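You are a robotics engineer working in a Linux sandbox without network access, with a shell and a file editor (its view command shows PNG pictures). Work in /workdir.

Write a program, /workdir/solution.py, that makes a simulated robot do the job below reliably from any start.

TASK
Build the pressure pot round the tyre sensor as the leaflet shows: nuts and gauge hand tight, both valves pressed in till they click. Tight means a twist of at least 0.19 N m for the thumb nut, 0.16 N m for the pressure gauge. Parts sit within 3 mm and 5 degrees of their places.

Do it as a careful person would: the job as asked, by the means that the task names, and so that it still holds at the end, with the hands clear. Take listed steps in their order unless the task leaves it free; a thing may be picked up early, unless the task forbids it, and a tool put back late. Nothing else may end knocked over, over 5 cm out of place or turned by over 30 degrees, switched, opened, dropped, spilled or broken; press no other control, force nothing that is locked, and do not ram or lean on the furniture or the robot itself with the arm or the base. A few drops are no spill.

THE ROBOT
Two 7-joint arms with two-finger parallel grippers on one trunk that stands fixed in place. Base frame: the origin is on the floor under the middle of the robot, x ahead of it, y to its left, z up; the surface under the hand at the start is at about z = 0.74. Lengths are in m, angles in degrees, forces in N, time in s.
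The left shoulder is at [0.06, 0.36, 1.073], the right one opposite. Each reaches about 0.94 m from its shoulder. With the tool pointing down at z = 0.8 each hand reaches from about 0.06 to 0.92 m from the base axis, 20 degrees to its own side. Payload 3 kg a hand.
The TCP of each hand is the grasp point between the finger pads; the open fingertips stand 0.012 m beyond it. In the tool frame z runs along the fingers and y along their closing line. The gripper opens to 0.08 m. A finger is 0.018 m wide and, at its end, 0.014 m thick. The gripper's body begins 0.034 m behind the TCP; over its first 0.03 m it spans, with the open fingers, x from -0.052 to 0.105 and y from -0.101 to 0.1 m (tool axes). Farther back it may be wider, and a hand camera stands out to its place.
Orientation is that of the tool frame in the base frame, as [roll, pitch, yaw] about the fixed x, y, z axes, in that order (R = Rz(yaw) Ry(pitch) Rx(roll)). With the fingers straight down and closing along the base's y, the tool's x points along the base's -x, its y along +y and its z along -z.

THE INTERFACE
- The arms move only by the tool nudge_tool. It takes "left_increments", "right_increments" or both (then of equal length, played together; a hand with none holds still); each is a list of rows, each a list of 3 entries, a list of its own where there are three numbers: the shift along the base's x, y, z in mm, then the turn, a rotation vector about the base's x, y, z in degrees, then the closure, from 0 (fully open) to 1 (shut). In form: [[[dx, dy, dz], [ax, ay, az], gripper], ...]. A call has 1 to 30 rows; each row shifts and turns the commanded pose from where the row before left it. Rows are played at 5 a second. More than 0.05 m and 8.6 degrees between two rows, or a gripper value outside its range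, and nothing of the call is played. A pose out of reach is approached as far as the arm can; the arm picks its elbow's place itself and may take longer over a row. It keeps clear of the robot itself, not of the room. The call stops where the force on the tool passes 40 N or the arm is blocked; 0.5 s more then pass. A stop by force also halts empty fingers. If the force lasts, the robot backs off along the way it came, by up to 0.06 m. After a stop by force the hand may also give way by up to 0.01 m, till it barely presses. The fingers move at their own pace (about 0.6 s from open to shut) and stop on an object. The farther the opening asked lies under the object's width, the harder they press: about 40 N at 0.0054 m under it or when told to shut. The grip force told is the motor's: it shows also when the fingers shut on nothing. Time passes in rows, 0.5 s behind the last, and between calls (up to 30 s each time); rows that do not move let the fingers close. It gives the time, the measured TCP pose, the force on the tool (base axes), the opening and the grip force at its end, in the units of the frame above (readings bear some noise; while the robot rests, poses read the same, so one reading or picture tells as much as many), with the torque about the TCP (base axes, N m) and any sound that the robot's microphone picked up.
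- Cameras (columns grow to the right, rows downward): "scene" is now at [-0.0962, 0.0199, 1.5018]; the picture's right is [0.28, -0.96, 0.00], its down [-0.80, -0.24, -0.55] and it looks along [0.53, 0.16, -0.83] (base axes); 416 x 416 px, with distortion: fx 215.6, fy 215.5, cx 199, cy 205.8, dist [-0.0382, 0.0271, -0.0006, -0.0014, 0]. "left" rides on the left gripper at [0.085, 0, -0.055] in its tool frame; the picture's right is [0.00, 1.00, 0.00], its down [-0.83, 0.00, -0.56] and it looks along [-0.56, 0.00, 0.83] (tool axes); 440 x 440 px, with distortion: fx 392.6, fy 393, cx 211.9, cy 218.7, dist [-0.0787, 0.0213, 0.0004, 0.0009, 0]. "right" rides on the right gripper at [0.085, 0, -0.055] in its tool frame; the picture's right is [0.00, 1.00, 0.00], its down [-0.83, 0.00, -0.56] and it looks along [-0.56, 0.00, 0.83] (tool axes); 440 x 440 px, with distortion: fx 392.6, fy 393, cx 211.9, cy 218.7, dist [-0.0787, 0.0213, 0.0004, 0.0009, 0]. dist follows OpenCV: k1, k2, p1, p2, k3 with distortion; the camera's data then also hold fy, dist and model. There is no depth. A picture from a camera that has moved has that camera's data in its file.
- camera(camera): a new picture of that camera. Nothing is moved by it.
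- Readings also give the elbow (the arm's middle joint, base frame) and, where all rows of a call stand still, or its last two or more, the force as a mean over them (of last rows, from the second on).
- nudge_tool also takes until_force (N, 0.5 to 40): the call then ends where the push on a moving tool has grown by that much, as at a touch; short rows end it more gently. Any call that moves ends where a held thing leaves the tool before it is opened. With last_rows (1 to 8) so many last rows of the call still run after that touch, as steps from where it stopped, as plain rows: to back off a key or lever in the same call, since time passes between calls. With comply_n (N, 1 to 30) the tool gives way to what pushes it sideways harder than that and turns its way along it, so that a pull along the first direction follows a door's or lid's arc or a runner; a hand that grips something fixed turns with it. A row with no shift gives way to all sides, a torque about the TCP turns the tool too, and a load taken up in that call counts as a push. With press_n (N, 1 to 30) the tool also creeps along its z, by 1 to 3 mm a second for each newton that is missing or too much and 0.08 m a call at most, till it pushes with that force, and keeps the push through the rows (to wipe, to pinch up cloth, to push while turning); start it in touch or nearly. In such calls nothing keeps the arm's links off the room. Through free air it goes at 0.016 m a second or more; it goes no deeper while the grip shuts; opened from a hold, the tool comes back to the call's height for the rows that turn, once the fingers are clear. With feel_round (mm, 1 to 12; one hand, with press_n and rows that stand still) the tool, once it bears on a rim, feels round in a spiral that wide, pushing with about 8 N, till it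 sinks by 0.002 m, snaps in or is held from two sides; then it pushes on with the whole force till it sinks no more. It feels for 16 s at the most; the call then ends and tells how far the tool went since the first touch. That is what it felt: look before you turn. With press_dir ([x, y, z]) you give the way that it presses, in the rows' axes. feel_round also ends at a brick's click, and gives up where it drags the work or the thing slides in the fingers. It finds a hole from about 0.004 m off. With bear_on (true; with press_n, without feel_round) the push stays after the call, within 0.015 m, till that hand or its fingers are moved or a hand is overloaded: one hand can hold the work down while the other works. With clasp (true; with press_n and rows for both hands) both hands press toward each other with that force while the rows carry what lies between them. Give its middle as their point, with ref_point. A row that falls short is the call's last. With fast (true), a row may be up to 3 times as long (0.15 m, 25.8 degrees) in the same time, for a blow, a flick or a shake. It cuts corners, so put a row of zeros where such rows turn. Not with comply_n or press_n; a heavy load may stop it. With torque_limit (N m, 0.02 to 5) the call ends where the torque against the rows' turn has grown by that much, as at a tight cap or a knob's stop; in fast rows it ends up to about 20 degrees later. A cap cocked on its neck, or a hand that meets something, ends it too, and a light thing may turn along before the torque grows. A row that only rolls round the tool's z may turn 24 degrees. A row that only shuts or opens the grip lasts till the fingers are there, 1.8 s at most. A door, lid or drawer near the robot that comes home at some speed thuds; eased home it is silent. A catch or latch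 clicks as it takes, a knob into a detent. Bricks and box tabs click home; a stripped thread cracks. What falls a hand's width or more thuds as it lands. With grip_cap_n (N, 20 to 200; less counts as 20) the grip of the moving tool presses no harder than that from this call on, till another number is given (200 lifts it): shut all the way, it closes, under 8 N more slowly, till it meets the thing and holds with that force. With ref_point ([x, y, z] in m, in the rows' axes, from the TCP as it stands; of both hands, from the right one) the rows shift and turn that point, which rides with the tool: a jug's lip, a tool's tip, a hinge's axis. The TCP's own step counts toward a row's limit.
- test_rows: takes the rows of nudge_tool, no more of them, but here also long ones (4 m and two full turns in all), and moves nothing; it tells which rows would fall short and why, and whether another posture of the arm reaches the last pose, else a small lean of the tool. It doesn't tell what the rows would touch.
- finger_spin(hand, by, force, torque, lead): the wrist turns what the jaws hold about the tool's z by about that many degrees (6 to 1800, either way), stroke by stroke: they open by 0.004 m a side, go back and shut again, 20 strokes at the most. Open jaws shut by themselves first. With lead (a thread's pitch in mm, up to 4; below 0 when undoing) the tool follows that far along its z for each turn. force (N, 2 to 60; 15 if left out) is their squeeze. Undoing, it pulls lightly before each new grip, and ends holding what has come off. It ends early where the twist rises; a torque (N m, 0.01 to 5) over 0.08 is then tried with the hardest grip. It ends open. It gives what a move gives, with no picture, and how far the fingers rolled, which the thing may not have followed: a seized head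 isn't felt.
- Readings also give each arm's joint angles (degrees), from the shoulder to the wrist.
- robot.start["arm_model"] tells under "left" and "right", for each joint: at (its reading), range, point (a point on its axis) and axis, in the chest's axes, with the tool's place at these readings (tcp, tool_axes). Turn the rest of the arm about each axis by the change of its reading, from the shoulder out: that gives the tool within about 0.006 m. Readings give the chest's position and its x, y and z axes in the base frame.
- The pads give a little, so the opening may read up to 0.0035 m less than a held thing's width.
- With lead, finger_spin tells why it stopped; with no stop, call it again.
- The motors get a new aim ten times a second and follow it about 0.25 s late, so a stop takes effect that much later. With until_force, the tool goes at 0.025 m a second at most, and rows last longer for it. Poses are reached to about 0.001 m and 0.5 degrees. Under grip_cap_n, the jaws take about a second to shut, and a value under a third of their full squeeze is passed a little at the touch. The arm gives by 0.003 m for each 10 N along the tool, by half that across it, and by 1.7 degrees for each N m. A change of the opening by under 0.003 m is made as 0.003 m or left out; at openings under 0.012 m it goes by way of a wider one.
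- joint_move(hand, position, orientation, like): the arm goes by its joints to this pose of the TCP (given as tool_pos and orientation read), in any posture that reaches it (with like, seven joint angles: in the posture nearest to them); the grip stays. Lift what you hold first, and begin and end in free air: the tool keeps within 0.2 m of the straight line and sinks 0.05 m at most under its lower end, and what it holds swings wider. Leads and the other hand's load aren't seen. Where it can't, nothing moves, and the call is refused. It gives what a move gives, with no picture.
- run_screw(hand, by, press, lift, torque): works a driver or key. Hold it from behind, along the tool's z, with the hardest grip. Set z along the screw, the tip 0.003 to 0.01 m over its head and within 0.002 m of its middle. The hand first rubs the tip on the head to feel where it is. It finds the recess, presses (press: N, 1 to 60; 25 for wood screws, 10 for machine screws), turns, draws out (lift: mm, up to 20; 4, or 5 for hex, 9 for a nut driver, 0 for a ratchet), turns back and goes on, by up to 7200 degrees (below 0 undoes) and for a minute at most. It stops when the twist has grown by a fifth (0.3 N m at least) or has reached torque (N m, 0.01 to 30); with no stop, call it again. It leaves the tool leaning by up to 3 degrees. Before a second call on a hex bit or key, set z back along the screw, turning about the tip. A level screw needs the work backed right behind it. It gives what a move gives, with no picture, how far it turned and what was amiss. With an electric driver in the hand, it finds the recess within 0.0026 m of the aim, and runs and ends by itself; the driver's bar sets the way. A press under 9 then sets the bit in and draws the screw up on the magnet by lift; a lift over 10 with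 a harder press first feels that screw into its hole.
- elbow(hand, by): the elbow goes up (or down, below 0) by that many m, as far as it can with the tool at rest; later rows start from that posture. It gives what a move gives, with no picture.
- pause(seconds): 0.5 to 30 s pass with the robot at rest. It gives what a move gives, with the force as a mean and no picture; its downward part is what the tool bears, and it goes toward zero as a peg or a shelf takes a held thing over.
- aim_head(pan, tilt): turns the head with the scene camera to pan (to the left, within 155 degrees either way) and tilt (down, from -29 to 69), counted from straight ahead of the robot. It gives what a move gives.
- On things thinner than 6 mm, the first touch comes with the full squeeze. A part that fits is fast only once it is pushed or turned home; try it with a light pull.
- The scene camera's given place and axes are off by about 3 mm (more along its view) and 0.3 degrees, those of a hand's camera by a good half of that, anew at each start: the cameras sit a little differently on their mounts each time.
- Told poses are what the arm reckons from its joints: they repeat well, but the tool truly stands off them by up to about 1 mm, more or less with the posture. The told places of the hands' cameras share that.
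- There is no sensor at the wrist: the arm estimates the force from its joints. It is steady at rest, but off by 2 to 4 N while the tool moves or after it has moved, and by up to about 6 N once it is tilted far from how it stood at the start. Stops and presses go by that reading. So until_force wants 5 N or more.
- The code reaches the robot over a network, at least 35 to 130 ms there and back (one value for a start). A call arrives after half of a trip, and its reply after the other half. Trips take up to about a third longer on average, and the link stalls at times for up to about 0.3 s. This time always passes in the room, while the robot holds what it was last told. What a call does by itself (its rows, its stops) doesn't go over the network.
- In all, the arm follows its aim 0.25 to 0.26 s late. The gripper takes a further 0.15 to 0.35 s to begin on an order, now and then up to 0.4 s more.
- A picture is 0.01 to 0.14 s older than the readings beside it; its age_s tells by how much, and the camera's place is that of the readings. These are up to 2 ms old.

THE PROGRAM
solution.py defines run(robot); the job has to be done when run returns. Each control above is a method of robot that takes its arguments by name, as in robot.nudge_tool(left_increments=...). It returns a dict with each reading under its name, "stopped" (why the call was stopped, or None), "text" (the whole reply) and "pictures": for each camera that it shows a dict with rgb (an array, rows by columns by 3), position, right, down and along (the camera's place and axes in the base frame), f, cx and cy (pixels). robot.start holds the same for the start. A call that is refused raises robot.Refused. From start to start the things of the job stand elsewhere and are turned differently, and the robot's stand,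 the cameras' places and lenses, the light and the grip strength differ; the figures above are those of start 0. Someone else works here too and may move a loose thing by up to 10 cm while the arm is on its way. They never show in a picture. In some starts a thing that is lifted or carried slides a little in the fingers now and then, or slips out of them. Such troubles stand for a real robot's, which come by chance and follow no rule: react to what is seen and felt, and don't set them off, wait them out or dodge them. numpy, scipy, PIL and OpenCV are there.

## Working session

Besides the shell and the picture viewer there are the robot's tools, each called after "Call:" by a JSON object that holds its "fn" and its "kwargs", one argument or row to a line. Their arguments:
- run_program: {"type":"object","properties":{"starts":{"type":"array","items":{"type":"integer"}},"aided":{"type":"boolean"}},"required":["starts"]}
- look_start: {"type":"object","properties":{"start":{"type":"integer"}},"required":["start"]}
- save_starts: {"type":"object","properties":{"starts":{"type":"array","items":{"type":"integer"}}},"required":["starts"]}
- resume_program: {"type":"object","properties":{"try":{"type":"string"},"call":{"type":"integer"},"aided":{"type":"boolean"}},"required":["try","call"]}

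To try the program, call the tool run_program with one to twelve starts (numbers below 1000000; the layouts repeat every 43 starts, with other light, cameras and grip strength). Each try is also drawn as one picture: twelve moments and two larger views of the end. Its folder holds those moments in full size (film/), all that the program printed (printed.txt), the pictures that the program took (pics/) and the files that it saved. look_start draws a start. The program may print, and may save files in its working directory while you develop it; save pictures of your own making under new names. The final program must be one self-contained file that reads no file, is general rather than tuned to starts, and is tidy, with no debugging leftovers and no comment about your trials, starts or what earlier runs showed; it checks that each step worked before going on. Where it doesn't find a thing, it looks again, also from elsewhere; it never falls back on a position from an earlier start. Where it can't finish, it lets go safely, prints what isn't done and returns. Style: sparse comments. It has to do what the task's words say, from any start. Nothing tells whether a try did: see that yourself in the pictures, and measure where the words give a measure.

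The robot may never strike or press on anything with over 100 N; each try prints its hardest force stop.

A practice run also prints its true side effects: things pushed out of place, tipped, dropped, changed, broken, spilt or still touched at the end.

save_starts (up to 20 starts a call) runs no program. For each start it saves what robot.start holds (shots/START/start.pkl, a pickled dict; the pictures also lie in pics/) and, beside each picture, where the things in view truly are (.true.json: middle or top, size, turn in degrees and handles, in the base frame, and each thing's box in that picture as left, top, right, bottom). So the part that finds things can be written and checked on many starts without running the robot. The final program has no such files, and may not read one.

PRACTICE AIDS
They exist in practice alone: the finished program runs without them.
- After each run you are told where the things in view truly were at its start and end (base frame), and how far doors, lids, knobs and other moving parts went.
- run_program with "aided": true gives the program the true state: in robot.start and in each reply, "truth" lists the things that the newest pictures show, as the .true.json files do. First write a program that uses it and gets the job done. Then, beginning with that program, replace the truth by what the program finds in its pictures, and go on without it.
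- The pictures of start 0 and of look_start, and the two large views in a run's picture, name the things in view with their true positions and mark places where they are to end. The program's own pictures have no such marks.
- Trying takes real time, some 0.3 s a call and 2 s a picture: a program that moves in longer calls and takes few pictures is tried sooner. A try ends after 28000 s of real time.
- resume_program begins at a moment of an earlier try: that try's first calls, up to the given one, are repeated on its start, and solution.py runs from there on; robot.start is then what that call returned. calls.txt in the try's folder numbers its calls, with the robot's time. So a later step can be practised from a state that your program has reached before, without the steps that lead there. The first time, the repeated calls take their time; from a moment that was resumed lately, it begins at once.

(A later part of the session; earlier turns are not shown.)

```bash
cd /workdir; cat src/e_arm.py src/f_plan.py src/j_run.py
```

```text
LET_GO = "left the tool"
STRETCHED = 28.0


class Trouble(Exception):
    """A step did not go as it should."""


class Unreachable(Trouble):
    """No posture does what is wanted."""


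class Refusal(Trouble):
    """The robot did not take a call."""


class Slipped(Trouble):
    """What a hand held has left it."""


class Chain:
    """The kinematics of one arm, for many postures at once."""

    def __init__(self, model, chest):
        self.at = np.array(model["at"], float)
        self.low, self.high = np.array(model["range"], float).T
        self.points = apply(chest, 1000 * np.array(model["point"]))
        self.axes = unit(np.array(model["axis"]) @ chest[:3, :3].T)
        self.tool = chest @ pose(1000 * np.array(model["tcp"]), np.array(model["tool_axes"]).T)

    def forward(self, q):
        R, p = np.tile(np.eye(3), (len(q), 1, 1)), np.zeros((len(q), 3))
        points, axes = [], []
        for k in range(7):
            points.append(R @ self.points[k] + p)
            axes.append(R @ self.axes[k])
            R = R @ turn(np.outer(q[:, k] - self.at[k], self.axes[k]))
            p = points[-1] - R @ self.points[k]
        return R @ self.tool[:3, :3], R @ self.tool[:3, 3] + p, np.stack(points, 1), np.stack(axes, 1)

    def solve(self, poses, seed, rounds):
        """Joint angles for the poses with the last joint left unbounded, and how far each falls short."""
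        q = np.array(np.broadcast_to(seed, (len(poses), 7)), float)
        for _ in range(rounds + 1):
            R, p, points, axes = self.forward(q)
            error = np.c_[(poses[:, :3, 3] - p) / 300, np.radians(rotvec(poses[:, :3, :3] @ R.transpose(0, 2, 1)))]
            J = np.concatenate([np.cross(axes, p[:, None] - points) / 300, axes], 2)
            step = (J @ np.linalg.solve(J.transpose(0, 2, 1) @ J + 2e-3 * np.eye(6), error[..., None]))[..., 0]
            q += np.degrees(step * np.minimum(1, 0.3 / (abs(step).max(1, keepdims=True) + 1e-9)))
            q[:, :6] = np.clip(q[:, :6], self.low[:6], self.high[:6])
        return q, 300 * np.linalg.norm(error, axis=1)

    def postures(self, poses):
        """Joint angles near the rest posture, whatever the roll about the tool."""
        upright = np.array([pose(T[:3, 3], swing(self.tool[:3, 2], T[:3, 2]) @ self.tool[:3, :3]) for T in poses])
        keys, first, back = np.unique(upright.round(2).reshape(-1, 16), axis=0, return_index=True, return_inverse=True)
        q, short = self.solve(upright[first], self.at, 30)
        q, short = q[back.ravel()], short[back.ravel()]
        R, _, _, axes = self.forward(q)
        middle = (self.low[6] + self.high[6]) / 2
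        q[:, 6] = middle + wrap(q[:, 6] + (rotvec(poses[:, :3, :3] @ R.transpose(0, 2, 1)) * axes[:, 6]).sum(1) - middle)
        return q, short

    def strain(self, q, short):
        """Nought for an easy posture, growing towards the joints' limits and the stretched arm."""
        room = np.minimum(q - self.low, self.high - q)
        cost = (np.clip(1 - room / 35, 0, None) ** 2).sum(1) * 4 + np.clip((60 - q[:, 3]) / 20, 0, None) ** 2
        return np.where((short < 1) & (room.min(1) > 4) & (q[:, 3] > STRETCHED + 5), cost, np.inf)

    def roll_room(self, q):
        """How far the wrist can still roll in the sense of screwing in, and against it."""
        room = self.high[6] - q[6], q[6] - self.low[6]
        return room if self.axes[6] @ self.tool[:3, 2] > 0 else room[::-1]


def between(A, B, stride=40.0, twist=None):
    """Poses from A to B, one a row, rolling by the given twist about the tool."""
    lean = rotvec(swing(A[:3, 2], B[:3, 2]))
    if twist is None:
        twist = yaw_of((turn(lean) @ A[:3, :3]).T @ B[:3, 0])
    shift = B[:3, 3] - A[:3, 3]
    n = int(max(np.linalg.norm(shift) / stride, np.hypot(np.linalg.norm(lean), twist) / 8.2)) + 1
    return [pose(A[:3, 3] + k / n * shift, turn(lean, k / n) @ A[:3, :3] @ turn(Z, twist * k / n)) for k in range(1, n + 1)]


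def ahead(T, d):
    return shifted(T, d * T[:3, 2])


def raised(T, height):
    return shifted(T, Z * max(0, height - T[2, 3]))


class Link:
    """The robot and its latest readings."""

    def __init__(self, robot):
        self.robot, self.state, self.sounds = robot, robot.start, []

    def call(self, name, **arguments):
        try:
            reply = getattr(self.robot, name)(**arguments)
        except self.robot.Refused as refusal:
            raise Refusal(f"{name} was refused: {refusal}") from None
        if "time_s" in reply:
            self.state = reply
        if reply.get("heard"):
            self.sounds.append(str(reply["heard"]))
            log("heard", reply["heard"])  #D
        return reply


class Arm:
    def __init__(self, link, name):
        self.link, self.name = link, name
        self.side = 1 if name == "left" else -1
        state = link.state
        chest = pose(1000 * np.array(state["chest position"]), np.array(state["chest axes"]).T)
        self.chain = Chain(state["arm_model"][name], chest)
        self.aim, self.closure = self.tool, 0.0
        self.mount, self.tint = MOUNT, None
        self.held, self.hold, self.grasp = None, None, None

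    def reading(self, what):
        return np.array(self.link.state[f"{self.name}_{what}"], float)

    @property
    def tool(self):
        return pose(1000 * self.reading("tool_pos"), Rotation.from_euler("xyz", self.reading("orientation"), degrees=True).as_matrix())

    @property
    def joints(self):
        return self.reading("joint angles")

    @property
    def opening(self):
        return 1000 * float(self.reading("grip_width"))

    def rows(self, poses):
        return [[(B[:3, 3] - A[:3, 3]).tolist(), rotvec(B[:3, :3] @ A[:3, :3].T).tolist(), self.closure]
                for A, B in zip([self.aim, *poses], poses)]

    def play(self, poses, **options):
        for k in range(0, len(poses), 30):
            chunk = poses[k:k + 30]
            reply = self.link.call("nudge_tool", **{self.name + "_increments": self.rows(chunk)}, **options)
            self.aim = self.tool if reply["stopped"] or "press_n" in options else chunk[-1]
            if self.held and LET_GO in (reply["stopped"] or ""):
                raise Slipped(f"the {self.held.kind} slipped out of the fingers")
            if reply["stopped"]:
                break
        return reply

    def follow(self, poses):
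        """Go through the poses in free air."""
        goal = poses[-1]
        for _ in range(3):
            reply = self.play(poses)
            miss = inv(goal) @ self.tool
            if not reply["stopped"] and np.linalg.norm(miss[:3, 3]) < 3.5 and np.linalg.norm(rotvec(miss[:3, :3])) < 2:
                return
            log("short", six(miss), reply["stopped"])  #D
            self.aim = self.tool
            if np.linalg.norm(miss[:3, 3]) > 15 or reply["stopped"] and LET_GO not in reply["stopped"]:
                break
            poses = between(self.aim, goal, 5)
        raise Trouble(f"the {self.name} hand did not get there: {reply['stopped']}")

    def line(self, T, stride=20.0):
        self.follow(between(self.aim, T, stride))

    def trim(self, T, within=0.35, tries=4):
        """Take out what the arm's friction leaves between the tool and the pose."""
        for _ in range(tries):
            now = self.tool
            error = T[:3, 3] - now[:3, 3]
            if np.linalg.norm(error) < within:
                break
            self.play([pose(self.aim[:3, 3] + 0.7 * error, T[:3, :3])])

    def guarded(self, T, force, stride=4.0):
        """Move until something pushes back; tells whether it did."""
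        return bool(self.play(between(self.aim, T, stride), until_force=force)["stopped"])

    def grip(self, opening, **options):
        self.closure = float(np.clip(1 - opening / 80, 0, 1))
        return self.play([self.aim], **options)

    def picture(self):
        return View(self.link.call("camera", camera=self.name)["pictures"][self.name], self)

    def track(self, poses, q=None):
        """The joint angles with which the arm would follow these poses, or None if it cannot."""
        chain, path = self.chain, [self.joints if q is None else q]
        least = min(2, min(chain.roll_room(path[0])) - 4)
        for T in poses:
            seed = path[-1].copy()
            seed[3] = max(seed[3], STRETCHED + 4)
            q, short = chain.solve(T[None], seed, 3)
            if short[0] > 6 or q[0, 3] < STRETCHED or min(chain.roll_room(q[0])) < least:
                return None
            path.append(q[0])

    def easiest(self, T):
        return self.chain.postures(T[None])[0][0]

    def raise_elbow(self):
        easy, real = self.chain.forward(np.array([self.easiest(self.aim), self.joints]))[2][:, 3, 2]
        if easy - real > 25:
            self.link.call("elbow", hand=self.name, by=float(easy - real) / 1000)
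            log("elbow", r1(easy - real), r1(self.joints, 0), r1(self.easiest(self.aim), 0), six(inv(self.aim) @ self.tool))  #D
            self.aim = self.tool

    def jump(self, T):
        """Go by the joints to the easiest posture for a pose."""
        self.link.call("joint_move", hand=self.name, position=(T[:3, 3] / 1000).tolist(), like=self.easiest(T).tolist(),
                       orientation=Rotation.from_matrix(T[:3, :3]).as_euler("xyz", degrees=True).tolist())
        log("jump", r1(self.joints, 0), r1(self.easiest(T), 0), six(inv(T) @ self.tool), news(self.link.state))  #D
        self.aim = self.tool
STANDOFF = 45.0


class Thing:
    def __init__(self, kind, T):
        self.kind, self.T, self.shape = kind, T, SHAPES[kind]
        self.views, self.seat = [], None

    @property
    def body(self):
        return self.shape, self.T

    @property
    def centre(self):
        return apply(self.T, MIDDLES[self.kind])


class World:
    """What is known to stand on the table."""

    def __init__(self):
        self.board, self.leaflet, self.brink, self.things = None, None, None, []

    def bodies(self, skip=()):
        fixed = [(shape, T) for shape, T in ((BOARD, self.board), (LEAFLET, self.leaflet)) if T is not None]
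        return fixed + [thing.body for thing in self.things if thing not in skip]

    def all(self, kind):
        return [thing for thing in self.things if thing.kind == kind]

    def showing(self, skip=()):
        """The bodies whose colours could be taken for a part's."""
        return [(LEAFLET, self.leaflet), (FLOOR, self.brink)] + [thing.body for thing in self.things if thing not in skip]

    def ground(self, P):
        """The height of the broad surface under each point."""
        level = np.where((abs(apply(inv(self.board), P)[..., :2]) < [165, 400]).all(-1), BOARD_Z, TABLE_Z)
        for thing in self.things:
            if thing.kind == "base" or thing.kind == "lid" and thing.seat is not None:
                for piece in thing.shape[:3:2] if thing.kind == "base" else thing.shape[:1]:
                    top = apply(thing.T, piece.corners)[:, 2].max()
                    over = distance(P * [1, 1, 0] + (top - 1) * Z, [([piece], thing.T)]) < 0
                    level = np.where(over, np.maximum(level, top), level)
        return level

    def clearance(self, shape, poses, skip=(), enough=30.0):
        """For each pose, how far the shape keeps from everything."""
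        poses = np.asarray(poses)
        own = shell(shape, 14)
        points = own @ poses[:, :3, :3].transpose(0, 2, 1) + poses[:, None, :3, 3]
        out = np.minimum(points[..., 2].min(1) - TABLE_Z, enough)
        broad = [(BOARD[:1], self.board), (LEAFLET, self.leaflet)]
        out = np.minimum(out, distance(points, [body for body in broad if body[1] is not None]).min(1))
        small = [thing.body for thing in self.things if thing not in skip]
        if self.board is not None:
            small.append((BOARD[1:], self.board))
        if not small:
            return out
        cloud = np.vstack([apply(T, cached_shell(pieces)) for pieces, T in small])
        cloud = cloud[cloud[:, 2] > points[..., 2].min() - enough]
        low, high = own.min(0) - enough, own.max(0) + enough
        for k, T in enumerate(poses):
            if out[k] > 0:
                near = apply(inv(T), cloud[cloud[:, 2] > points[k, :, 2].min() - enough])
                near = near[((near > low) & (near < high)).all(1)]
                out[k] = min(out[k], distance(near, [(shape, np.eye(4))]).min(initial=enough))
        return out


SHELLS = {}


def cached_shell(pieces):
    for piece in pieces:
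        if piece not in SHELLS:
            SHELLS[piece] = shell([piece], 5)
    return np.vstack([SHELLS[piece] for piece in pieces])


def crowding(room, least, ample):
    return np.where(room < least, np.inf, 4 * np.clip((ample - room) / (ample - least), 0, None) ** 2)


class Mover:
    """Takes the hands from place to place, clear of the world and of each other."""

    def __init__(self, robot):
        self.link = Link(robot)
        self.arms = [Arm(self.link, name) for name in ("right", "left")]
        self.world = World()

    def other(self, arm):
        return self.arms[arm is self.arms[0]]

    def limb_room(self, arm, q):
        """For each posture, how far the middle of the wrist and the forearm keeps from everything."""
        points = arm.chain.forward(q)[2]
        forearm = points[:, 4, None] + np.linspace(0, 0.6, 4)[:, None] * (points[:, 3] - points[:, 4])[:, None]
        return np.minimum(distance(forearm, self.world.bodies()), forearm[..., 2] - TABLE_Z).min(1)

    def strain(self, arm, poses):
        q, short = arm.chain.postures(poses)
        return np.where(self.limb_room(arm, q) > 85, arm.chain.strain(q, short), np.inf)

    def rate(self, arm, poses, opening, skip=(), rise=0.0):
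        """The cost of bringing the hand to each pose along its fingers, and of lifting it from there."""
        stands = [poses] + [np.array([ahead(T, -d) for T in poses]) for d in (STANDOFF / 3, STANDOFF)]
        if rise:
            stands.append(np.array([shifted(T, rise * Z) for T in poses]))
        cost = np.where(poses[:, 2, 2] < 0.05, 0.0, np.inf)
        for stand in stands:
            for shape, least, ample in ((fingers(opening), 0.4, 3.0), (PALM, 2.5, 14)):
                live = np.flatnonzero(np.isfinite(cost))
                if len(live):
                    cost[live] = np.maximum(cost[live], crowding(self.world.clearance(shape, stand[live], skip, ample), least, ample))
        live = np.flatnonzero(np.isfinite(cost))
        if len(live):
            cost[live] += np.max([self.strain(arm, stand[live]) for stand in (stands[0], *stands[2:])], 0)
        return cost

    def outline(self, arm):
        return PALM + fingers(arm.opening) + (placed(arm.held.shape, arm.hold) if arm.held else [])

    def routes(self, start, goal):
        twist = yaw_of((swing(start[:3, 2], goal[:3, 2]) @ start[:3, :3]).T @ goal[:3, 0])
        for height in (0, 860, 900, 950, 1010, 1080):
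            if 0 < height < min(start[2, 3], goal[2, 3]) + 10:
                continue
            up, over = (raised(T, height) for T in (start, goal))
            for roll in (twist, twist - np.copysign(360, twist)):
                yield ((between(start, up, 30) if height > start[2, 3] else []) + between(up, over, twist=roll)
                       + (between(over, goal, 25) if height > goal[2, 3] else []))

    def find_route(self, arm, start, q, goal):
        """Poses that lead to the goal clear of everything and leave the arm in an easy posture, or None."""
        shape, skip = self.outline(arm), [arm.held]
        ends = self.world.clearance(shape, [start, goal], skip)
        easy = arm.chain.forward(arm.easiest(goal)[None])[2][0]
        for route in self.routes(start, goal):
            along = np.array([T[:3, 3] for T in route])
            need = np.minimum.reduce([np.full(len(route), 20.0)] + [
                end - 1 + 0.15 * np.linalg.norm(along - T[:3, 3], axis=1) for end, T in zip(ends, (start, goal))])
            path = arm.track(route, q) if (self.world.clearance(shape, route, skip) >= need).all() else None
            if path is not None:
                room, last = self.limb_room(arm, path), arm.chain.forward(path[-1:])[2][0]
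                if room.min() > min(75, room[0] - 5) and np.linalg.norm(last[4] - easy[4]) < 45 and last[3, 2] > easy[3, 2] - 70:
                    return route
        return None

    def travel(self, arm, goal, alone=True):
        if alone:
            self.park(self.other(arm))
        arm.raise_elbow()
        steep = angle(goal[:3, 2], -Z) > 40 and angle(goal[:3, 2], arm.aim[:3, 2]) > 25
        route = None if steep else self.find_route(arm, arm.aim, arm.joints, goal)
        if route:
            arm.follow(route)
        else:
            self.swing_over(arm, goal)

    def swing_over(self, arm, goal):
        """Reach the goal by way of the joints, high above the table."""
        rises = [between(arm.aim, shifted(raised(arm.aim, height), -back * X), 30) for height in (1060, 1010) for back in (0, 60, -60, 140)]
        rise = next((poses for poses in rises if arm.track(poses) is not None and self.lifts_clear(arm, poses)), None)
        if rise is None:
            raise Unreachable(f"the {arm.name} hand cannot be lifted from there")
        arm.follow(rise)
        for height, back in itertools.product((1060, 1010), (60, 0, 120, -60)):
            over = shifted(raised(goal, height), -back * X)
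            if np.isfinite(self.strain(arm, over[None])[0]) and self.swings_clear(arm, arm.easiest(over)):
                if self.find_route(arm, over, arm.easiest(over), goal):
                    with contextlib.suppress(Refusal):
                        arm.jump(over)
                        route = self.find_route(arm, arm.aim, arm.joints, goal)
                        if route:
                            return arm.follow(route)
        raise Unreachable(f"the {arm.name} hand finds no way there")

    def lifts_clear(self, arm, poses):
        room = self.world.clearance(self.outline(arm), [arm.aim, *poses], [arm.held])
        return room.min() >= min(room[0] - 1, 15)

    def swings_clear(self, arm, q):
        R, p = arm.chain.forward(np.linspace(arm.joints, q, 16))[:2]
        return self.world.clearance(self.outline(arm), [pose(*stand) for stand in zip(p, R)], [arm.held], 40).min() >= 40

    def park(self, arm):
        rest = pose((360, 440 * arm.side, 1080), DOWN)
        if np.linalg.norm(arm.aim[:3, 3] - rest[:3, 3]) > 20:
            self.travel(arm, rest, alone=False)

    def viewpoints(self, arm, target, reach, unlike=(), skip=()):
        """Tool poses that centre the target in the picture, and their costs."""
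        poses = []
        for yaw in range(-180, 180, 30):
            for pitch in (34, 22, 10, -5):
                R = turn(Z, yaw) @ turn(Y, pitch) @ DOWN
                poses.append(pose(target - R @ (MOUNT[:3, 3] + reach * MOUNT[:3, 2]), R))
        poses = np.array(poses)
        cost = self.strain(arm, poses)
        live = np.flatnonzero(np.isfinite(cost))
        if len(live):
            cost[live] += crowding(self.world.clearance(self.outline(arm), poses[live], [arm.held]), 15, 30)
        others = self.world.bodies([*skip, arm.held])
        for k in np.flatnonzero(np.isfinite(cost)):
            sight = poses[k, :3, :3] @ MOUNT[:3, 2]
            cost[k] += angle(sight, -Z) / 20 + np.linalg.norm(rotvec(poses[k, :3, :3] @ arm.aim[:3, :3].T)) / 90
            cost[k] += sum(max(0, 38 - angle(sight, target - view.eye)) / 3 for view in unlike)
            cost[k] += 6 * hidden(target + np.array([[8, 0, 5], [-8, 0, 5], [0, 8, 5], [0, -8, 5]]), target - reach * sight, others, 0).mean()
        return poses, cost

    def look(self, target, reach, arm=None, unlike=(), skip=()):
        """Take a picture of the place with the hand that is best suited."""
        options = []
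        for hand in [arm] if arm else [a for a in self.arms if not a.held]:
            for farther, penalty in ((0, 0), (70, 2.5)):
                poses, cost = self.viewpoints(hand, target, reach + farther, unlike, skip)
                away = np.linalg.norm(hand.aim[:2, 3] - target[:2]) / 250 - hand.side * target[1] / 300
                options.append((cost.min() + penalty + away, hand, poses[cost.argmin()]))
                if cost.min() < 4:
                    break
        cost, hand, goal = min(options, key=lambda option: option[0])
        if not np.isfinite(cost):
            raise Unreachable("there is no way to look at that place")
        self.travel(hand, goal)
        return hand.picture()
def run(robot):
    job = Builder(robot)
    begin(job)  #D
    try:
        job.survey()
        job.measure(job.loose("base"))
        job.build()
        epilogue(job)  #D
    except Trouble as trouble:
        print(f"Stopped: {trouble}.")
    finally:
        job.withdraw()
        left = [kind for _, kind, _ in job.steps()[job.step:]]
        print("Not done: " + ", ".join(left) + "." if left else "The pot is built.")
```

```bash
cd /workdir; cat src/g_find.py src/b_models.py; cat dev/x_nut.py dev/x_dev.py dev/x_end.py dev/off.py
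```

```text
# The parts in the order in which they are told apart, and how many there are.
COUNTS = {"base": 1, "seal": 2, "tube": 1, "lid": 1, "gauge": 1, "sensor": 1, "safety valve": 1, "filler valve": 1,
          "washer": 3, "nut": 3}
LEAST_EDGES = dict.fromkeys(COUNTS, 0.42) | {"tube": 0.3}
NEAR_SWEEP = [(-90, -370), (70, -370), (70, -140), (-90, -140), (-90, 90), (70, 90), (70, 310), (-90, 310)]
FAR_SWEEP = [(-150, 440), (120, 460), (170, 200), (-170, 200), (-170, -30), (170, -30), (170, -260), (-170, -260),
             (-150, -480), (120, -480)]


class Gone(Trouble):
    """A thing is not where it was last seen."""


class Finder(Mover):
    """Keeps the picture of the world true."""

    def survey(self):
        world = self.world
        for arm in self.arms:
            self.park(arm)
        for pan, tilt in ((8, 50), (0, 58), (22, 45), (-10, 45)):
            self.link.call("aim_head", pan=pan, tilt=tilt)
            world.board, world.leaflet, score = find_furniture(View(self.link.call("camera", camera="scene")["pictures"]["scene"]))
            if score > 0.4:
                break
        else:
            raise Trouble("the parts board and the leaflet were not found")
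        views = self.sweep(NEAR_SWEEP)
        for arm in self.arms:
            self.calibrate(arm, [view for view in views if view.arm is arm])
        board = refine_board(views, world.board)
        world.leaflet = refine_leaflet(views, board @ inv(world.board) @ world.leaflet)
        world.board, world.brink = board, find_brink(views, board)
        if not self.take_stock(views):
            self.take_stock(views + self.sweep(FAR_SWEEP))

    def sweep(self, places):
        views = []
        for x, y in places:
            try:
                views.append(self.look(apply(self.world.board, [x, y, 0]), 330, self.arms[y > 0]))
            except Unreachable:
                continue
        return views

    def calibrate(self, arm, views):
        mount, share = max((find_mount(view) for view in views), key=lambda found: found[1], default=(None, 0))
        if share < 0.6:
            raise Trouble(f"the {arm.name} camera does not show its fingers")
        arm.mount, arm.tint = mount, np.median([board_tint(view, self.world.board) for view in views], 0)
        for view in views:
            view.camera = view.tool @ mount

    def take_stock(self, views):
        """Look for the parts that have not been found yet; tells whether none is missing."""
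        world = self.world
        for kind, count in COUNTS.items():
            wanted = count - len(world.all(kind))
            if wanted:
                least = 0.62 if kind in ("washer", "gauge") else 0.4
                world.things += [Thing(kind, T) for score, T in search(kind, views, world, count=wanted) if score > least]
        return len(world.things) == sum(COUNTS.values())

    def loose(self, kind):
        for _ in range(3):
            for thing in self.world.all(kind):
                if thing.seat is None:
                    return thing
            self.take_stock(self.sweep(NEAR_SWEEP + FAR_SWEEP))
        raise Trouble(f"no {kind} was found")

    def two_views(self, thing, arm=None):
        reach = 135 + 0.9 * RADII[thing.kind]
        first = self.look(thing.centre, reach, arm, skip=[thing])
        return [first, self.look(thing.centre, reach, first.arm, [first], [thing])]

    def measure(self, thing, arm=None):
        """Fix a thing's pose from close by, going after it if it has been moved."""
        for attempt in range(4):
            views = self.two_views(thing, arm)
            T, colour, edges = locate(thing.kind, views, thing.T, self.world, [thing], 25)
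            log("measure", thing.kind, r1(colour, 2), r1(edges, 2), six(T))  #D
            if edges > LEAST_EDGES[thing.kind] and (colour > 0.45 or thing.kind in SHINY and edges > 0.55):
                thing.T, thing.views = self.bedded(T) if thing.kind == "washer" else T, views
                log("versus", versus(thing))  #D
                return
            self.find_again(thing, attempt)
            arm = None
        raise Trouble(f"the {thing.kind} could not be made out")

    def bedded(self, T):
        """A washer's pose, raised to the peg or the surface under it."""
        pegs = [peg[2] for peg in apply(self.world.board, PEGS) if gap(peg, T[:3, 3]) < 5 and T[2, 3] > peg[2] - 4.5]
        return raised(T, pegs[0] - 0.3 if pegs else self.world.ground(T[:3, 3]))

    def find_again(self, thing, effort=0):
        place = np.array([*thing.centre[:2], BOARD_Z])
        for step in range(min(effort, 2), 3):
            views = self.sweep((NEAR_SWEEP, NEAR_SWEEP + FAR_SWEEP)[step - 1]) if step else [self.look(place, 350, skip=[thing])]
            found = search(thing.kind, views, self.world, [thing])
            if found and found[0][0] > (0.5 if step < 2 else 0.4):
                thing.T, thing.views = found[0][1], []
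                return
        raise Trouble(f"the {thing.kind} is nowhere to be seen")

    def confirm(self, thing, view):
        """Check with a newer view that a measured thing has not stirred, and sharpen its pose."""
        free, covers = unexplained(view, self.world.showing([thing])), self.world.bodies([thing])
        score, there = Window(view, thing.kind, thing.centre, free, 6).best(thing.T)
        edges = refit(thing.kind, thing.T, [view], [0.7] * 6, covers, (3, 2, 1.2, 0.8))[1]
        log("confirm", r1(score, 2), r1(gap(there[:3, 3], thing.T[:3, 3])), r1(edges, 2))  #D
        if edges < (0.33 if thing.kind == "washer" else 0.45) and (score < 0.4 or gap(there[:3, 3], thing.T[:3, 3]) > 3.5):
            raise Gone(f"the {thing.kind} has been moved")
        tilt = min(TILTS.get(thing.kind, 0.3), 3)
        thing.views = thing.views + [view]
        T, _ = refit(thing.kind, thing.T, thing.views, [1, 1, 1, tilt, tilt, 2], covers, (2, 1.2, 0.8))
        thing.T = self.bedded(T) if thing.kind == "washer" else T
ROD_RADIUS, ROD_TOP, PLATE_TOP, DISC_TOP, SOCKET_TOP = 61.0, 106.0, 16.0, 26.0, 30.0
SEAL_HEIGHT, TUBE_HEIGHT, LID_PLATE, LID_TOP, WASHER_HEIGHT = 5.0, 55.0, 8.0, 28.0, 3.0
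LID_LEVEL = PLATE_TOP + 2 * SEAL_HEIGHT + TUBE_HEIGHT
RODS = [ROD_RADIUS * heading(a) for a in (0, 120, 240)]
SOCKETS = {"safety valve": np.array([-78.0, -55.0, SOCKET_TOP]), "filler valve": np.array([-78.0, 55.0, SOCKET_TOP])}
VALVE_STEM, GAUGE_STEM, BRACKET_HEIGHT = 11.7, 9.0, 6.0
STEM = pose((14.5, 0, 8.3), turn(Y, 69.7))

SHAPES = {
    "base": [Block((-96.6, 77.3), (-79.4, 79.4), (2.3, PLATE_TOP - 0.3), colour="blue"), Block((-94, 75), (-77, 77), (0, 2), rims="", colour=None),
             Round(46.7, PLATE_TOP, 22, rims="t", wall=False), Round(45.6, 22, DISC_TOP, rims="t", wall=False),
             Block((-23.5, 11.5), (-36, 36), (DISC_TOP, DISC_TOP + BRACKET_HEIGHT), rims="", colour=None),
             Round(10.8, PLATE_TOP, SOCKET_TOP - 0.2, 3.7, pose(SOCKETS["safety valve"] * [1, 1, 0]), holes="t", colour="red"),
             Round(10.8, PLATE_TOP, SOCKET_TOP - 0.2, 6.05, pose(SOCKETS["filler valve"] * [1, 1, 0]), holes="t", colour="brass"),
             *[Round(2.95, PLATE_TOP, ROD_TOP - 1.3, at=pose(p), rims="") for p in RODS],
             *[Round(2.15, ROD_TOP - 1.3, ROD_TOP - 0.3, at=pose(p), rims="t", wall=False) for p in RODS]],
    "safety valve": [Round(3.4, 0, 11.5, rims="b"), Round(7.8, 11.5, 29.5, rims="b", colour="red"),
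                     Round(9.75, 29.5, 37.2, colour="red")],
    "filler valve": [Round(4.8, 0, 11.6, rims="b", colour="brass"), Round(8.8, 11.6, 27.6, colour="brass"),
                     Round(6, 27.6, 29.5, rims="", wall=False, colour="brass"), Round(3.6, 29.5, 47.3, rims="t", colour="brass")],
    "sensor": [Block((-14.5, 14.5), (-33, 33), (0.1, 13.1), 8, colour="black"), Block((-8.1, 8.1), (3.8, 26.1), (13.4, 13.41), rims="t"),
               Round(6.7, 3, 20, at=STEM, rims="t"), Round(4.4, 20, 31, at=STEM, rims="", wall=False),
               Round(3.7, 31, 37.5, at=STEM, colour="brass")],
    "seal": [Round(56.4, 0.3, SEAL_HEIGHT - 0.6, 48.3, colour="red")],
    "tube": [Round(54.45, 0, TUBE_HEIGHT - 1, 48.4, colour="teal")],
    "lid": [Round(56.9, 0.2, LID_PLATE - 0.3, arcs=lambda a: abs(wrap(a, 120)) > 11.5),
            Round(16.1, LID_PLATE - 0.3, LID_TOP - 0.8, 6.35, holes="t"),
            *[Round(12, 0.2, LID_PLATE - 0.3, 3.45, flat(*p, yaw_of(p)), arcs=lambda a: abs(wrap(a)) < 112) for p in RODS]],
    "washer": [Round(8.8, 0, WASHER_HEIGHT, 3.8)],
    "nut": [Round(7.4, 0, 5, 3.1, rims="b", colour="brass"), Round(12.6, 5, 14.3, 3.4, colour="black")],
    "gauge": [Round(5, 0, 18.5, rims="b", colour="brass"), Round(24.9, 18.5, 34.7, colour="black"), Round(25.3, 34.7, 39.8, rims="t"),
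              Round(22.4, 39.8, 39.81, rims="t", wall=False)],
}

# The board's frame lies on its top face, x away from the robot.
PEGS = [np.array([-35.0, y, 8.0]) for y in (-150, -205, -260)]
HOLDERS = [Round(12.2, 0, 14.3, 4.3, flat(-75, -330, 0), holes="t"), Round(13.6, 0, 14.3, 5.6, flat(0, -330, 0), holes="t"),
           Round(13.6, 0, 14.3, 5.6, flat(95, -330, 0), holes="t")]
RAILS = [Block((x - 60, x + 60), (y + s - 2.5, y + s + 2.5), (0, 8), rims="t")
         for x, y in ((85, 330), (-65, 330), (80, -190)) for s in (-30, 30)]
BOARD = [Block((-165, 165), (-400, 400), (TABLE_Z - BOARD_Z, 0), rims="t"), *HOLDERS, *RAILS,
         *[Round(5.5, 0, 8, at=pose(p * [1, 1, 0]), rims="", wall=False) for p in PEGS]]
FLOOR = [Block((x, x + 100), (y, y + 200), (-1, 0)) for x in (-299, -199, -99) for y in range(-700, 700, 200)]
# The leaflet's frame lies on the table at the middle of its front foot.
LEAFLET = [Block((-2, 100), (-222, 222), (0, 290), at=pose(R=turn(Y, 20)))]

MOUNT = pose((85, 0, -54.45), np.array([Y, -unit([0.8266, 0, 0.5628]), unit([-0.5628, 0, 0.8266])]).T)
PAD_OUTLINE = np.array([
    [9.81, 8.74, -2.06], [9.82, 8.52, 9.22], [9.68, -1.95, 9.11], [1.66, 0.23, 13.06], [1.49, 0.29, 11.02],
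    [-3.29, 0.22, 13.18], [-8.02, 0.21, 11.98], [-10.3, 0.5, 7.39], [-6.39, 0.48, 2.37], [-9.46, 0.25, 1.98],
    [-6.73, -0.85, -5.9], [-7.22, 7.55, -5.82]])
TIP = 12.0
PALM = [Block((-23.5, 23.5), (-103, 103), (-70, -34)), Block((-31, 31), (-103, 103), (-120, -70)),
        Block((-53, -23), (-19, 19), (-80, -41)),
        Block((-20, 20), (-18, 18), (-26, 1), at=MOUNT @ pose(R=turn(Z, 90))),
        Block((23, 80), (-7, 7), (-100, -70)), Round(47, -260, -107)]


def fingers(opening):
    half = opening / 2
    return [Block((-w, w), sorted((s * (half + a), s * (half + b))), zs)
            for s in (-1, 1) for w, a, b, zs in ((9, 0, 14.5, (-6, TIP)), (10, 7, 21, (-16, -6)), (11, 11, 27, (-34, -16)))]


def pad_outlines(opening):
    return [Wire((PAD_OUTLINE + Y * opening / 2) * [1, s, 1]) for s in (-1, 1)]
def yaw(j,arm,thing):
    j.link.call('camera',camera=arm.name); t=true_of(thing); return t and (t['yaw'],t['centre'][2],t['tilt'])
def fs(j,arm,thing,**k):
    r=j.link.call('finger_spin',hand=arm.name,lead=1.0,**k); arm.aim,arm.closure=arm.tool,1-arm.opening/80
    log('fs',k,news(r)[:90],'YAW',yaw(j,arm,thing),r1(arm.tool[2,3]),r1(arm.joints[6]))
    return r
def curve(j,arm,thing):
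    w=arm.opening; fw,bw=arm.chain.roll_room(arm.joints)
    if fw<70 or bw<70: arm.play(between(arm.aim,arm.aim,twist=-70 if fw<70 else 70))
    t0=arm.reading('torque')[2]; arm.grip(0,grip_cap_n=200); R0=arm.tool; log('curve',t0,arm.reading('torque')[2],arm.reading('grasp_force'),r1(arm.opening),yaw(j,arm,thing)); tot=0
    for d in [1.5]*4+[-1.5]*8+[-8]*4+[3]*24:
        T=arm.aim@pose(R=turn(Z,d)); arm.play([T]); a=arm.reading('torque')[2]; arm.play([T,T]); tot+=d
        log('c',tot,r1(yaw_of((inv(R0)@arm.tool)[:3,0])),a,arm.reading('torque')[2],r1(arm.reading('force')),yaw(j,arm,thing))
    arm.grip(w)
def regrip(j,thing):
    plan=min((j.plan_take(arm,thing,thing.T,HOLDS[thing.kind][0]) for arm in j.arms),key=lambda p:p.cost); arm,tool=plan.arm,pose(R=plan.spin)@plan.hold.tool
    j.travel(arm,ahead(thing.T@tool,-22)); j.sight_base([arm.picture()]); arm.grip(plan.hold.gape); arm.guarded(thing.T@tool,9); arm.trim(thing.T@tool,.5,2); return arm
def fit_screwed(j,thing,seat):
    k=j.step-10; arm=j.start_thread(thing,seat); log('YAW0',yaw(j,arm,thing))
    for _ in range(4):
        if fs(j,arm,thing,by=1800,force=(15,30,45,15)[k],torque=(.24,.24,.2,.22)[k])['stopped']: break
    thing.seat=shifted(seat,.3*Z); thing.T=j.base.T@thing.seat
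    if k in (0,3): curve(j,arm,thing)
    for t in ((),(.12,.19,.24,.28,.32,.36),(.19,.24),())[k]: fs(j,arm,thing,by=60,force=60,torque=t)
    j.release(arm,min(arm.opening+4,80))
    if k==2:
        for nut in j.world.all('nut'):
            j.inspect(nut,None); nut.T=j.base.T@nut.seat; arm=regrip(j,nut); log('again',yaw(j,arm,nut)); fs(j,arm,nut,by=90,force=60,torque=.24); j.release(arm,min(arm.opening+4,80))
    if k==3: j.inspect(thing,None)
Builder.fit_screwed=fit_screwed
CAP[:]=[2200,2900]
import pickle,time,os,json
TRUTH=[None]; CLOCK=[None]; CAP=[1700,3300]
def log(*a): print('%4d'%(CLOCK[0].state.get('time_s',0) if CLOCK[0] else 0),*a,flush=True)
KNOWN=('time_s','left_','right_','left j','right j','chest','head pan')
def news(r): return ' | '.join(l for l in r['text'].split('\n') if not l.startswith(KNOWN))
def keep(job,name):
    name='k%02d_%s'%(getattr(job,'step',0),name)
    while os.path.exists(name+'.pkl'): name+='+'
    w=job.world; out={'arm_model':job.model,'world':(w.board,w.leaflet,w.brink),'things':[{k:v for k,v in vars(t).items() if k not in('shape','views')} for t in w.things],
      'step':getattr(job,'step',0),'time':job.link.state['time_s'],'calls':job.link.robot.n,
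      'arms':[(a.mount,a.tint,a.aim,a.closure,a.held and a.held.kind,a.hold,a.grasp and vars(a.grasp)) for a in job.arms]}
    pickle.dump(out,open(name+'.pkl','wb'))
def restore(robot,cls,f):
    d=pickle.load(open(f,'rb')); robot.start.setdefault('arm_model',d['arm_model']); robot.n=d.get('calls',0)
    if 'time_s' not in robot.start: robot.start=dict(robot.pause(seconds=.5),arm_model=d['arm_model'])
    job=cls(robot); job.model=d['arm_model']; w=job.world; w.board,w.leaflet,w.brink=d['world']; job.step=d.get('step',0); CLOCK[0]=job.link
    for v in d['things']: t=Thing(v['kind'],v['T']); v.pop('shape',0); vars(t).update(v); w.things.append(t)
    for a,(m,tint,aim,c,held,hold,g) in zip(job.arms,d['arms']):
        a.mount,a.tint,a.aim,a.closure,a.hold=m,tint,aim,c,hold; a.aim=aim if np.linalg.norm(aim[:3,3]-a.tool[:3,3])<2 else (print('REPLAY OFF',a.name,six(inv(aim)@a.tool)),a.tool)[1]; a.held=held and Thing(held,np.eye(4))
        if g: a.grasp=Hold(None,0,0); vars(a.grasp).update(g)
    return job
def fresh(robot,cls):
    j=cls(robot); j.model=robot.start['arm_model']; CLOCK[0]=j.link; return j
r1=lambda x,n=1:np.round(x,n).tolist()
def six(T): return r1(np.r_[T[:3,3],rotvec(T[:3,:3])])
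def snap(name,view,bodies,half=None):
    im=cv2.resize(np.clip(view.rgb[...,::-1]*120/np.median(view.rgb),0,255).astype(np.uint8),None,fx=2,fy=2,interpolation=cv2.INTER_CUBIC)
    view=copy.copy(view); view.covers=view.covers[:1]
    for k,(shape,T) in enumerate(bodies):
        for u in Trace(view,shape,T,3,[b for j,b in enumerate(bodies) if j!=k],4).uv: cv2.circle(im,tuple(np.round((u*2+.5)*8).astype(int)),6,(0,255,0),-1,cv2.LINE_AA,3)
    cv2.imwrite(name+'.jpg',im,[cv2.IMWRITE_JPEG_QUALITY,88])
class Tape:
    def __init__(s,robot): s.r=robot; s.start=robot.start; s.Refused=robot.Refused; s.tape=[]; s.n=0
    def __getattr__(s,name):
        def f(**k):
            s.n+=1
            if s.n>CAP[0] or CLOCK[0] and CLOCK[0].state.get('time_s',0)>CAP[1]: raise SystemError('CAP')
            try: r=getattr(s.r,name)(**k)
            except s.Refused as e: s.tape.append((name,k,str(e))); raise
            s.tape.append((name,k,r)); TRUTH[0]=r.get('truth') or TRUTH[0]; return r
        return f
def taped(fn):
    def run(robot):
        t=Tape(robot)
        if getattr(robot,'offline',0)==1: return fn(t)
        try: fn(t)
        except Exception as e:
            import traceback; print('CRASH',repr(e),' < '.join('%s:%d'%(f.name,f.lineno) for f in traceback.extract_tb(e.__traceback__)[::-1][:6]))
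        finally:
            pickle.dump((t.start,t.tape[:400]),open('tape.pkl','wb'))
            for k in range(400,len(t.tape),400): pickle.dump(t.tape[k:k+400],open('tape%d.pkl'%(k//400),'wb'))
    return run
def where(e):
    import traceback; return ' < '.join(f.name for f in traceback.extract_tb(e.__traceback__)[::-1][:5])
def begin(j): j.model=j.link.state['arm_model']; CLOCK[0]=j.link
def epilogue(j): pass

NAMES={'base':'pot base','seal':'rubber seal','tube':'pot tube','lid':'pot lid','gauge':'pressure gauge','sensor':'sealed tyre sensor','safety valve':'safety valve','filler valve':'filler valve','washer':'thick washer','nut':'thumb nut'}
def true_of(thing):
    T=TRUTH[0]; T=T.get('things',T) if isinstance(T,dict) else T
    return min((t for t in T or [] if t['name']==NAMES[thing.kind]),key=lambda t:np.linalg.norm(np.array(t['centre'])*1e3-thing.centre),default=None)
def versus(thing):
    try:
        t=true_of(thing)
        return '' if not t else 'TRUE d=%s tilt %s/%d yaw %s z %s'%(r1(thing.centre-1e3*np.array(t['centre'])),t['tilt'],angle(thing.T[:3,2],Z),t['yaw'],t['centre'][2])
    except Exception as e: return repr(e)
run=taped(run)
"offline job from a kept state, with the current sources"
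from replay import *
import glob
def job(run,name,cls='Builder'):
    g={}; src='\n\n'.join(open(f).read() for f in sorted(glob.glob('/workdir/src/*.py'))+['/workdir/dev/x_dev.py']); exec(compile(src,'src','exec'),g)
    d,start,tape=load(run)
    class R: pass
    r=R(); r.start=dict(start); r.start.setdefault('time_s',0)
    if 'chest position' not in r.start: r.start.update([x for n,k,x in tape if isinstance(x,dict) and 'time_s' in x][0])
    return g,g['restore'](r,g[cls],d+'/'+name+'.pkl')
```

```bash
cd /workdir; cat dev/sub.py dev/build.py dev/lay.py; sed -n 1,235p src/a_geom.py | grep -n "^def \|^class \|^[A-Z_, ]* = " ; grep -n "^def \|^class \|^[A-Z_, ]* = " src/c_vision.py src/d_detect.py
```

```text
def sub(p,a,b):
    p='/workdir/src/'+p if '/' not in p else p
    s=open(p).read(); assert s.count(a)==1,(p,s.count(a),a); open(p,'w').write(s.replace(a,b))
def meth(p,name,new,indent='    '):
    "replace a def (up to the next def/class of the same or lower indent) by new text"
    import re
    p='/workdir/src/'+p; L=open(p).read().split('\n')
    i=[k for k,l in enumerate(L) if l.startswith(indent+'def '+name+'(')]; assert len(i)==1,(name,i); i=i[0]; k=i+1
    while k<len(L) and (not L[k].strip() or L[k].startswith(indent+' ')): k+=1
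    while not L[k-1].strip(): k-=1
    L[i:k]=new.strip('\n').split('\n') if new.strip() else []
    open(p,'w').write('\n'.join(L))
import sys,glob
final='--final' in sys.argv; args=[a for a in sys.argv[1:] if a!='--final']
skip=[a[1:] for a in args if a.startswith('-')]
parts=[open(f).read().strip('\n') for f in sorted(glob.glob('/workdir/src/*.py')) if not any(f.split('/')[-1].startswith(k) for k in skip)]
parts+=[open('/workdir/dev/'+a).read().strip('\n') for a in args if not a.startswith('-')]
text='\n\n\n'.join(parts)+'\n'
if final: text=''.join(l for l in text.splitlines(True) if not l.rstrip().endswith('#D'))
compile(text,'solution.py','exec')
open('/workdir/solution.py','w').write(text)
import json,numpy as np,pickle,glob,collections
def things(s):
    out=[]
    for c in ('scene','left','right'):
        for x in json.load(open(f'/workdir/shots/{s}/pics/000_{c}.true.json'))['things']:
            if not any(y['name']==x['name'] and y['centre']==x['centre'] for y in out): out.append(x)
    return out
if __name__=='__main__':
    D=collections.defaultdict(list)
    for s in range(43):
        t=things(s)
        b=[x for x in t if x['name']=='beige parts board']
        if not b: print(s,'no board',[x['name'] for x in t]); continue
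        b=b[0]
        a=np.radians(b['yaw']+90); R=np.array([[np.cos(a),-np.sin(a)],[np.sin(a),np.cos(a)]])
        if s>34: print(s,b['centre'],b['yaw'])
        for x in t:
            p=R.T@(np.array(x['centre'][:2])-b['centre'][:2])
            D[x['name']].append((s,round(p[0]*1000),round(p[1]*1000),round(x['centre'][2]*1000),round(x['yaw']-b['yaw']),x['tilt'],x['centre'][:2]))
    for k,v in D.items():
        print(k,len(v))
        if k in('thumb nut','filler valve','safety valve','sealed tyre sensor'):
            print('  ',' '.join(f"{a[0]}:({a[1]},{a[2]},{a[3]};{a[4]},{a[5]})" for a in v))
        else:
            A=np.array([a[1:6] for a in v]); print('  ',A.min(0),A.max(0), A[:6].tolist())
        A=np.array([a[6] for a in v]); print('   world',A.min(0),A.max(0))
11:X, Y, Z = np.eye(3)
12:TABLE_Z, BOARD_Z = 740.0, 751.0
13:DOWN = np.diag([-1.0, 1.0, -1.0])
16:def unit(v):
21:def turn(axis, angle=1.0):
25:def rotvec(R):
29:def pose(p=(0, 0, 0), R=np.eye(3)):
30:    T = np.eye(4)
35:def flat(x, y, z, yaw=0.0):
39:def inv(T):
43:def apply(T, P):
47:def shifted(T, d):
51:def yaw_of(v):
55:def heading(yaw):
59:def wrap(a, period=360.0):
63:def angle(a, b):
67:def swing(a, b):
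75:def gap(a, b):
79:class Round:
93:        P, D = [np.zeros((0, 3))], [np.zeros((0, 3))]
129:        P = []
136:class Block:
151:        P, D = [], []
166:        P, D = self.outline(step)
186:        P = np.stack(np.meshgrid(*axes, indexing="ij"), -1).reshape(-1, 3)
190:class Wire:
199:        P, D = [], []
207:def hidden(P, eye, bodies, margin):
218:def distance(P, bodies):
226:def shell(shape, step):
230:def placed(shape, T):
src/c_vision.py:1:class View:
src/c_vision.py:45:        K = np.array([[self.focal[0], 0, self.centre[0]], [0, self.focal[1], self.centre[1]], [0, 0, 1]])
src/c_vision.py:66:class Trace:
src/c_vision.py:71:        P, D = [], []
src/c_vision.py:77:        P, D = np.vstack(P), np.vstack(D)
src/c_vision.py:79:        P, D = P[keep], D[keep]
src/c_vision.py:81:        P, D = P[keep], D[keep]
src/c_vision.py:120:def moved(T, x):
src/c_vision.py:124:def fit(views, shape, T, spread, widths=(3.0, 1.5, 0.8), covers=(), spacing=3.0):
src/c_vision.py:141:        T = moved(T, x)
src/c_vision.py:145:def support(views, shape, T, covers=(), spacing=3.0, width=0.8):
src/c_vision.py:151:def find_mount(view):
src/d_detect.py:1:COLOURS = ("grey", "red", "brass", "blue", "teal", "black")
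src/d_detect.py:4:def ramp(x, low, high):
src/d_detect.py:8:def tints(view):
src/d_detect.py:14:def board_tint(view, board):
src/d_detect.py:24:def colours(view):
src/d_detect.py:39:def paint(view, bodies, size, origin=0.0, scale=1.0):
src/d_detect.py:61:def unexplained(view, bodies):
src/d_detect.py:67:class Window:
src/d_detect.py:104:def directions(n):
src/d_detect.py:110:MIDDLES = {kind: Z * (shell(shape, 5)[:, 2].max() / 2 if kind != "base" else DISC_TOP) for kind, shape in SHAPES.items()}
src/d_detect.py:111:RADII = {kind: np.linalg.norm(shell(shape, 5) - MIDDLES[kind], axis=1).max() for kind, shape in SHAPES.items()}
src/d_detect.py:112:TUMBLES = [np.eye(3), turn(X, 180)] + [swing(Z, d) for d in directions(170)]
src/d_detect.py:113:ATTITUDES = {kind: [np.eye(3)] for kind in SHAPES} | {kind: TUMBLES for kind in ("safety valve", "filler valve", "nut")} | {
src/d_detect.py:116:SIGNS = {"base": ("blue", 55, 78, 16), "seal": ("red", 48, 57, 10), "tube": ("teal", 48, 55, 54), "lid": ("grey", 0, 57, 14),
src/d_detect.py:119:TILTS = {"safety valve": 12, "filler valve": 12, "nut": 12, "sensor": 10, "gauge": 2, "seal": 0.6, "washer": 1, "lid": 1}
src/d_detect.py:120:LIFTS = {"seal": 8, "lid": 8, "washer": 8, "gauge": 3}
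src/d_detect.py:121:SHINY = ("lid", "washer", "gauge")
src/d_detect.py:124:def resting(kind, R, place, world):
src/d_detect.py:133:def spots(kind, views, frees, world, count):
src/d_detect.py:151:def guess(kind, view, free, place, world, slack):
src/d_detect.py:157:def overlaps(kind, T, views, frees):
src/d_detect.py:161:def centred(T, windows):
src/d_detect.py:175:def refit(kind, T, views, spread, covers=(), widths=(3.0, 1.5, 0.8)):
src/d_detect.py:182:def locate(kind, views, last, world, skip, slack):
src/d_detect.py:186:    T = centred(first, [Window(view, kind, apply(first, MIDDLES[kind]), free, 12) for view, free in zip(views, frees)])[0]
src/d_detect.py:206:def search(kind, views, world, skip=(), count=1):
src/d_detect.py:220:def paleness(view):
src/d_detect.py:225:def rectangle(depth, width):
src/d_detect.py:229:def find_sheet(views, contrasts, outline, frame, ranges, steps):
src/d_detect.py:249:def find_furniture(view):
src/d_detect.py:261:def refine_board(views, board):
src/d_detect.py:268:def find_brink(views, board):
src/d_detect.py:277:def refine_leaflet(views, leaflet):
```

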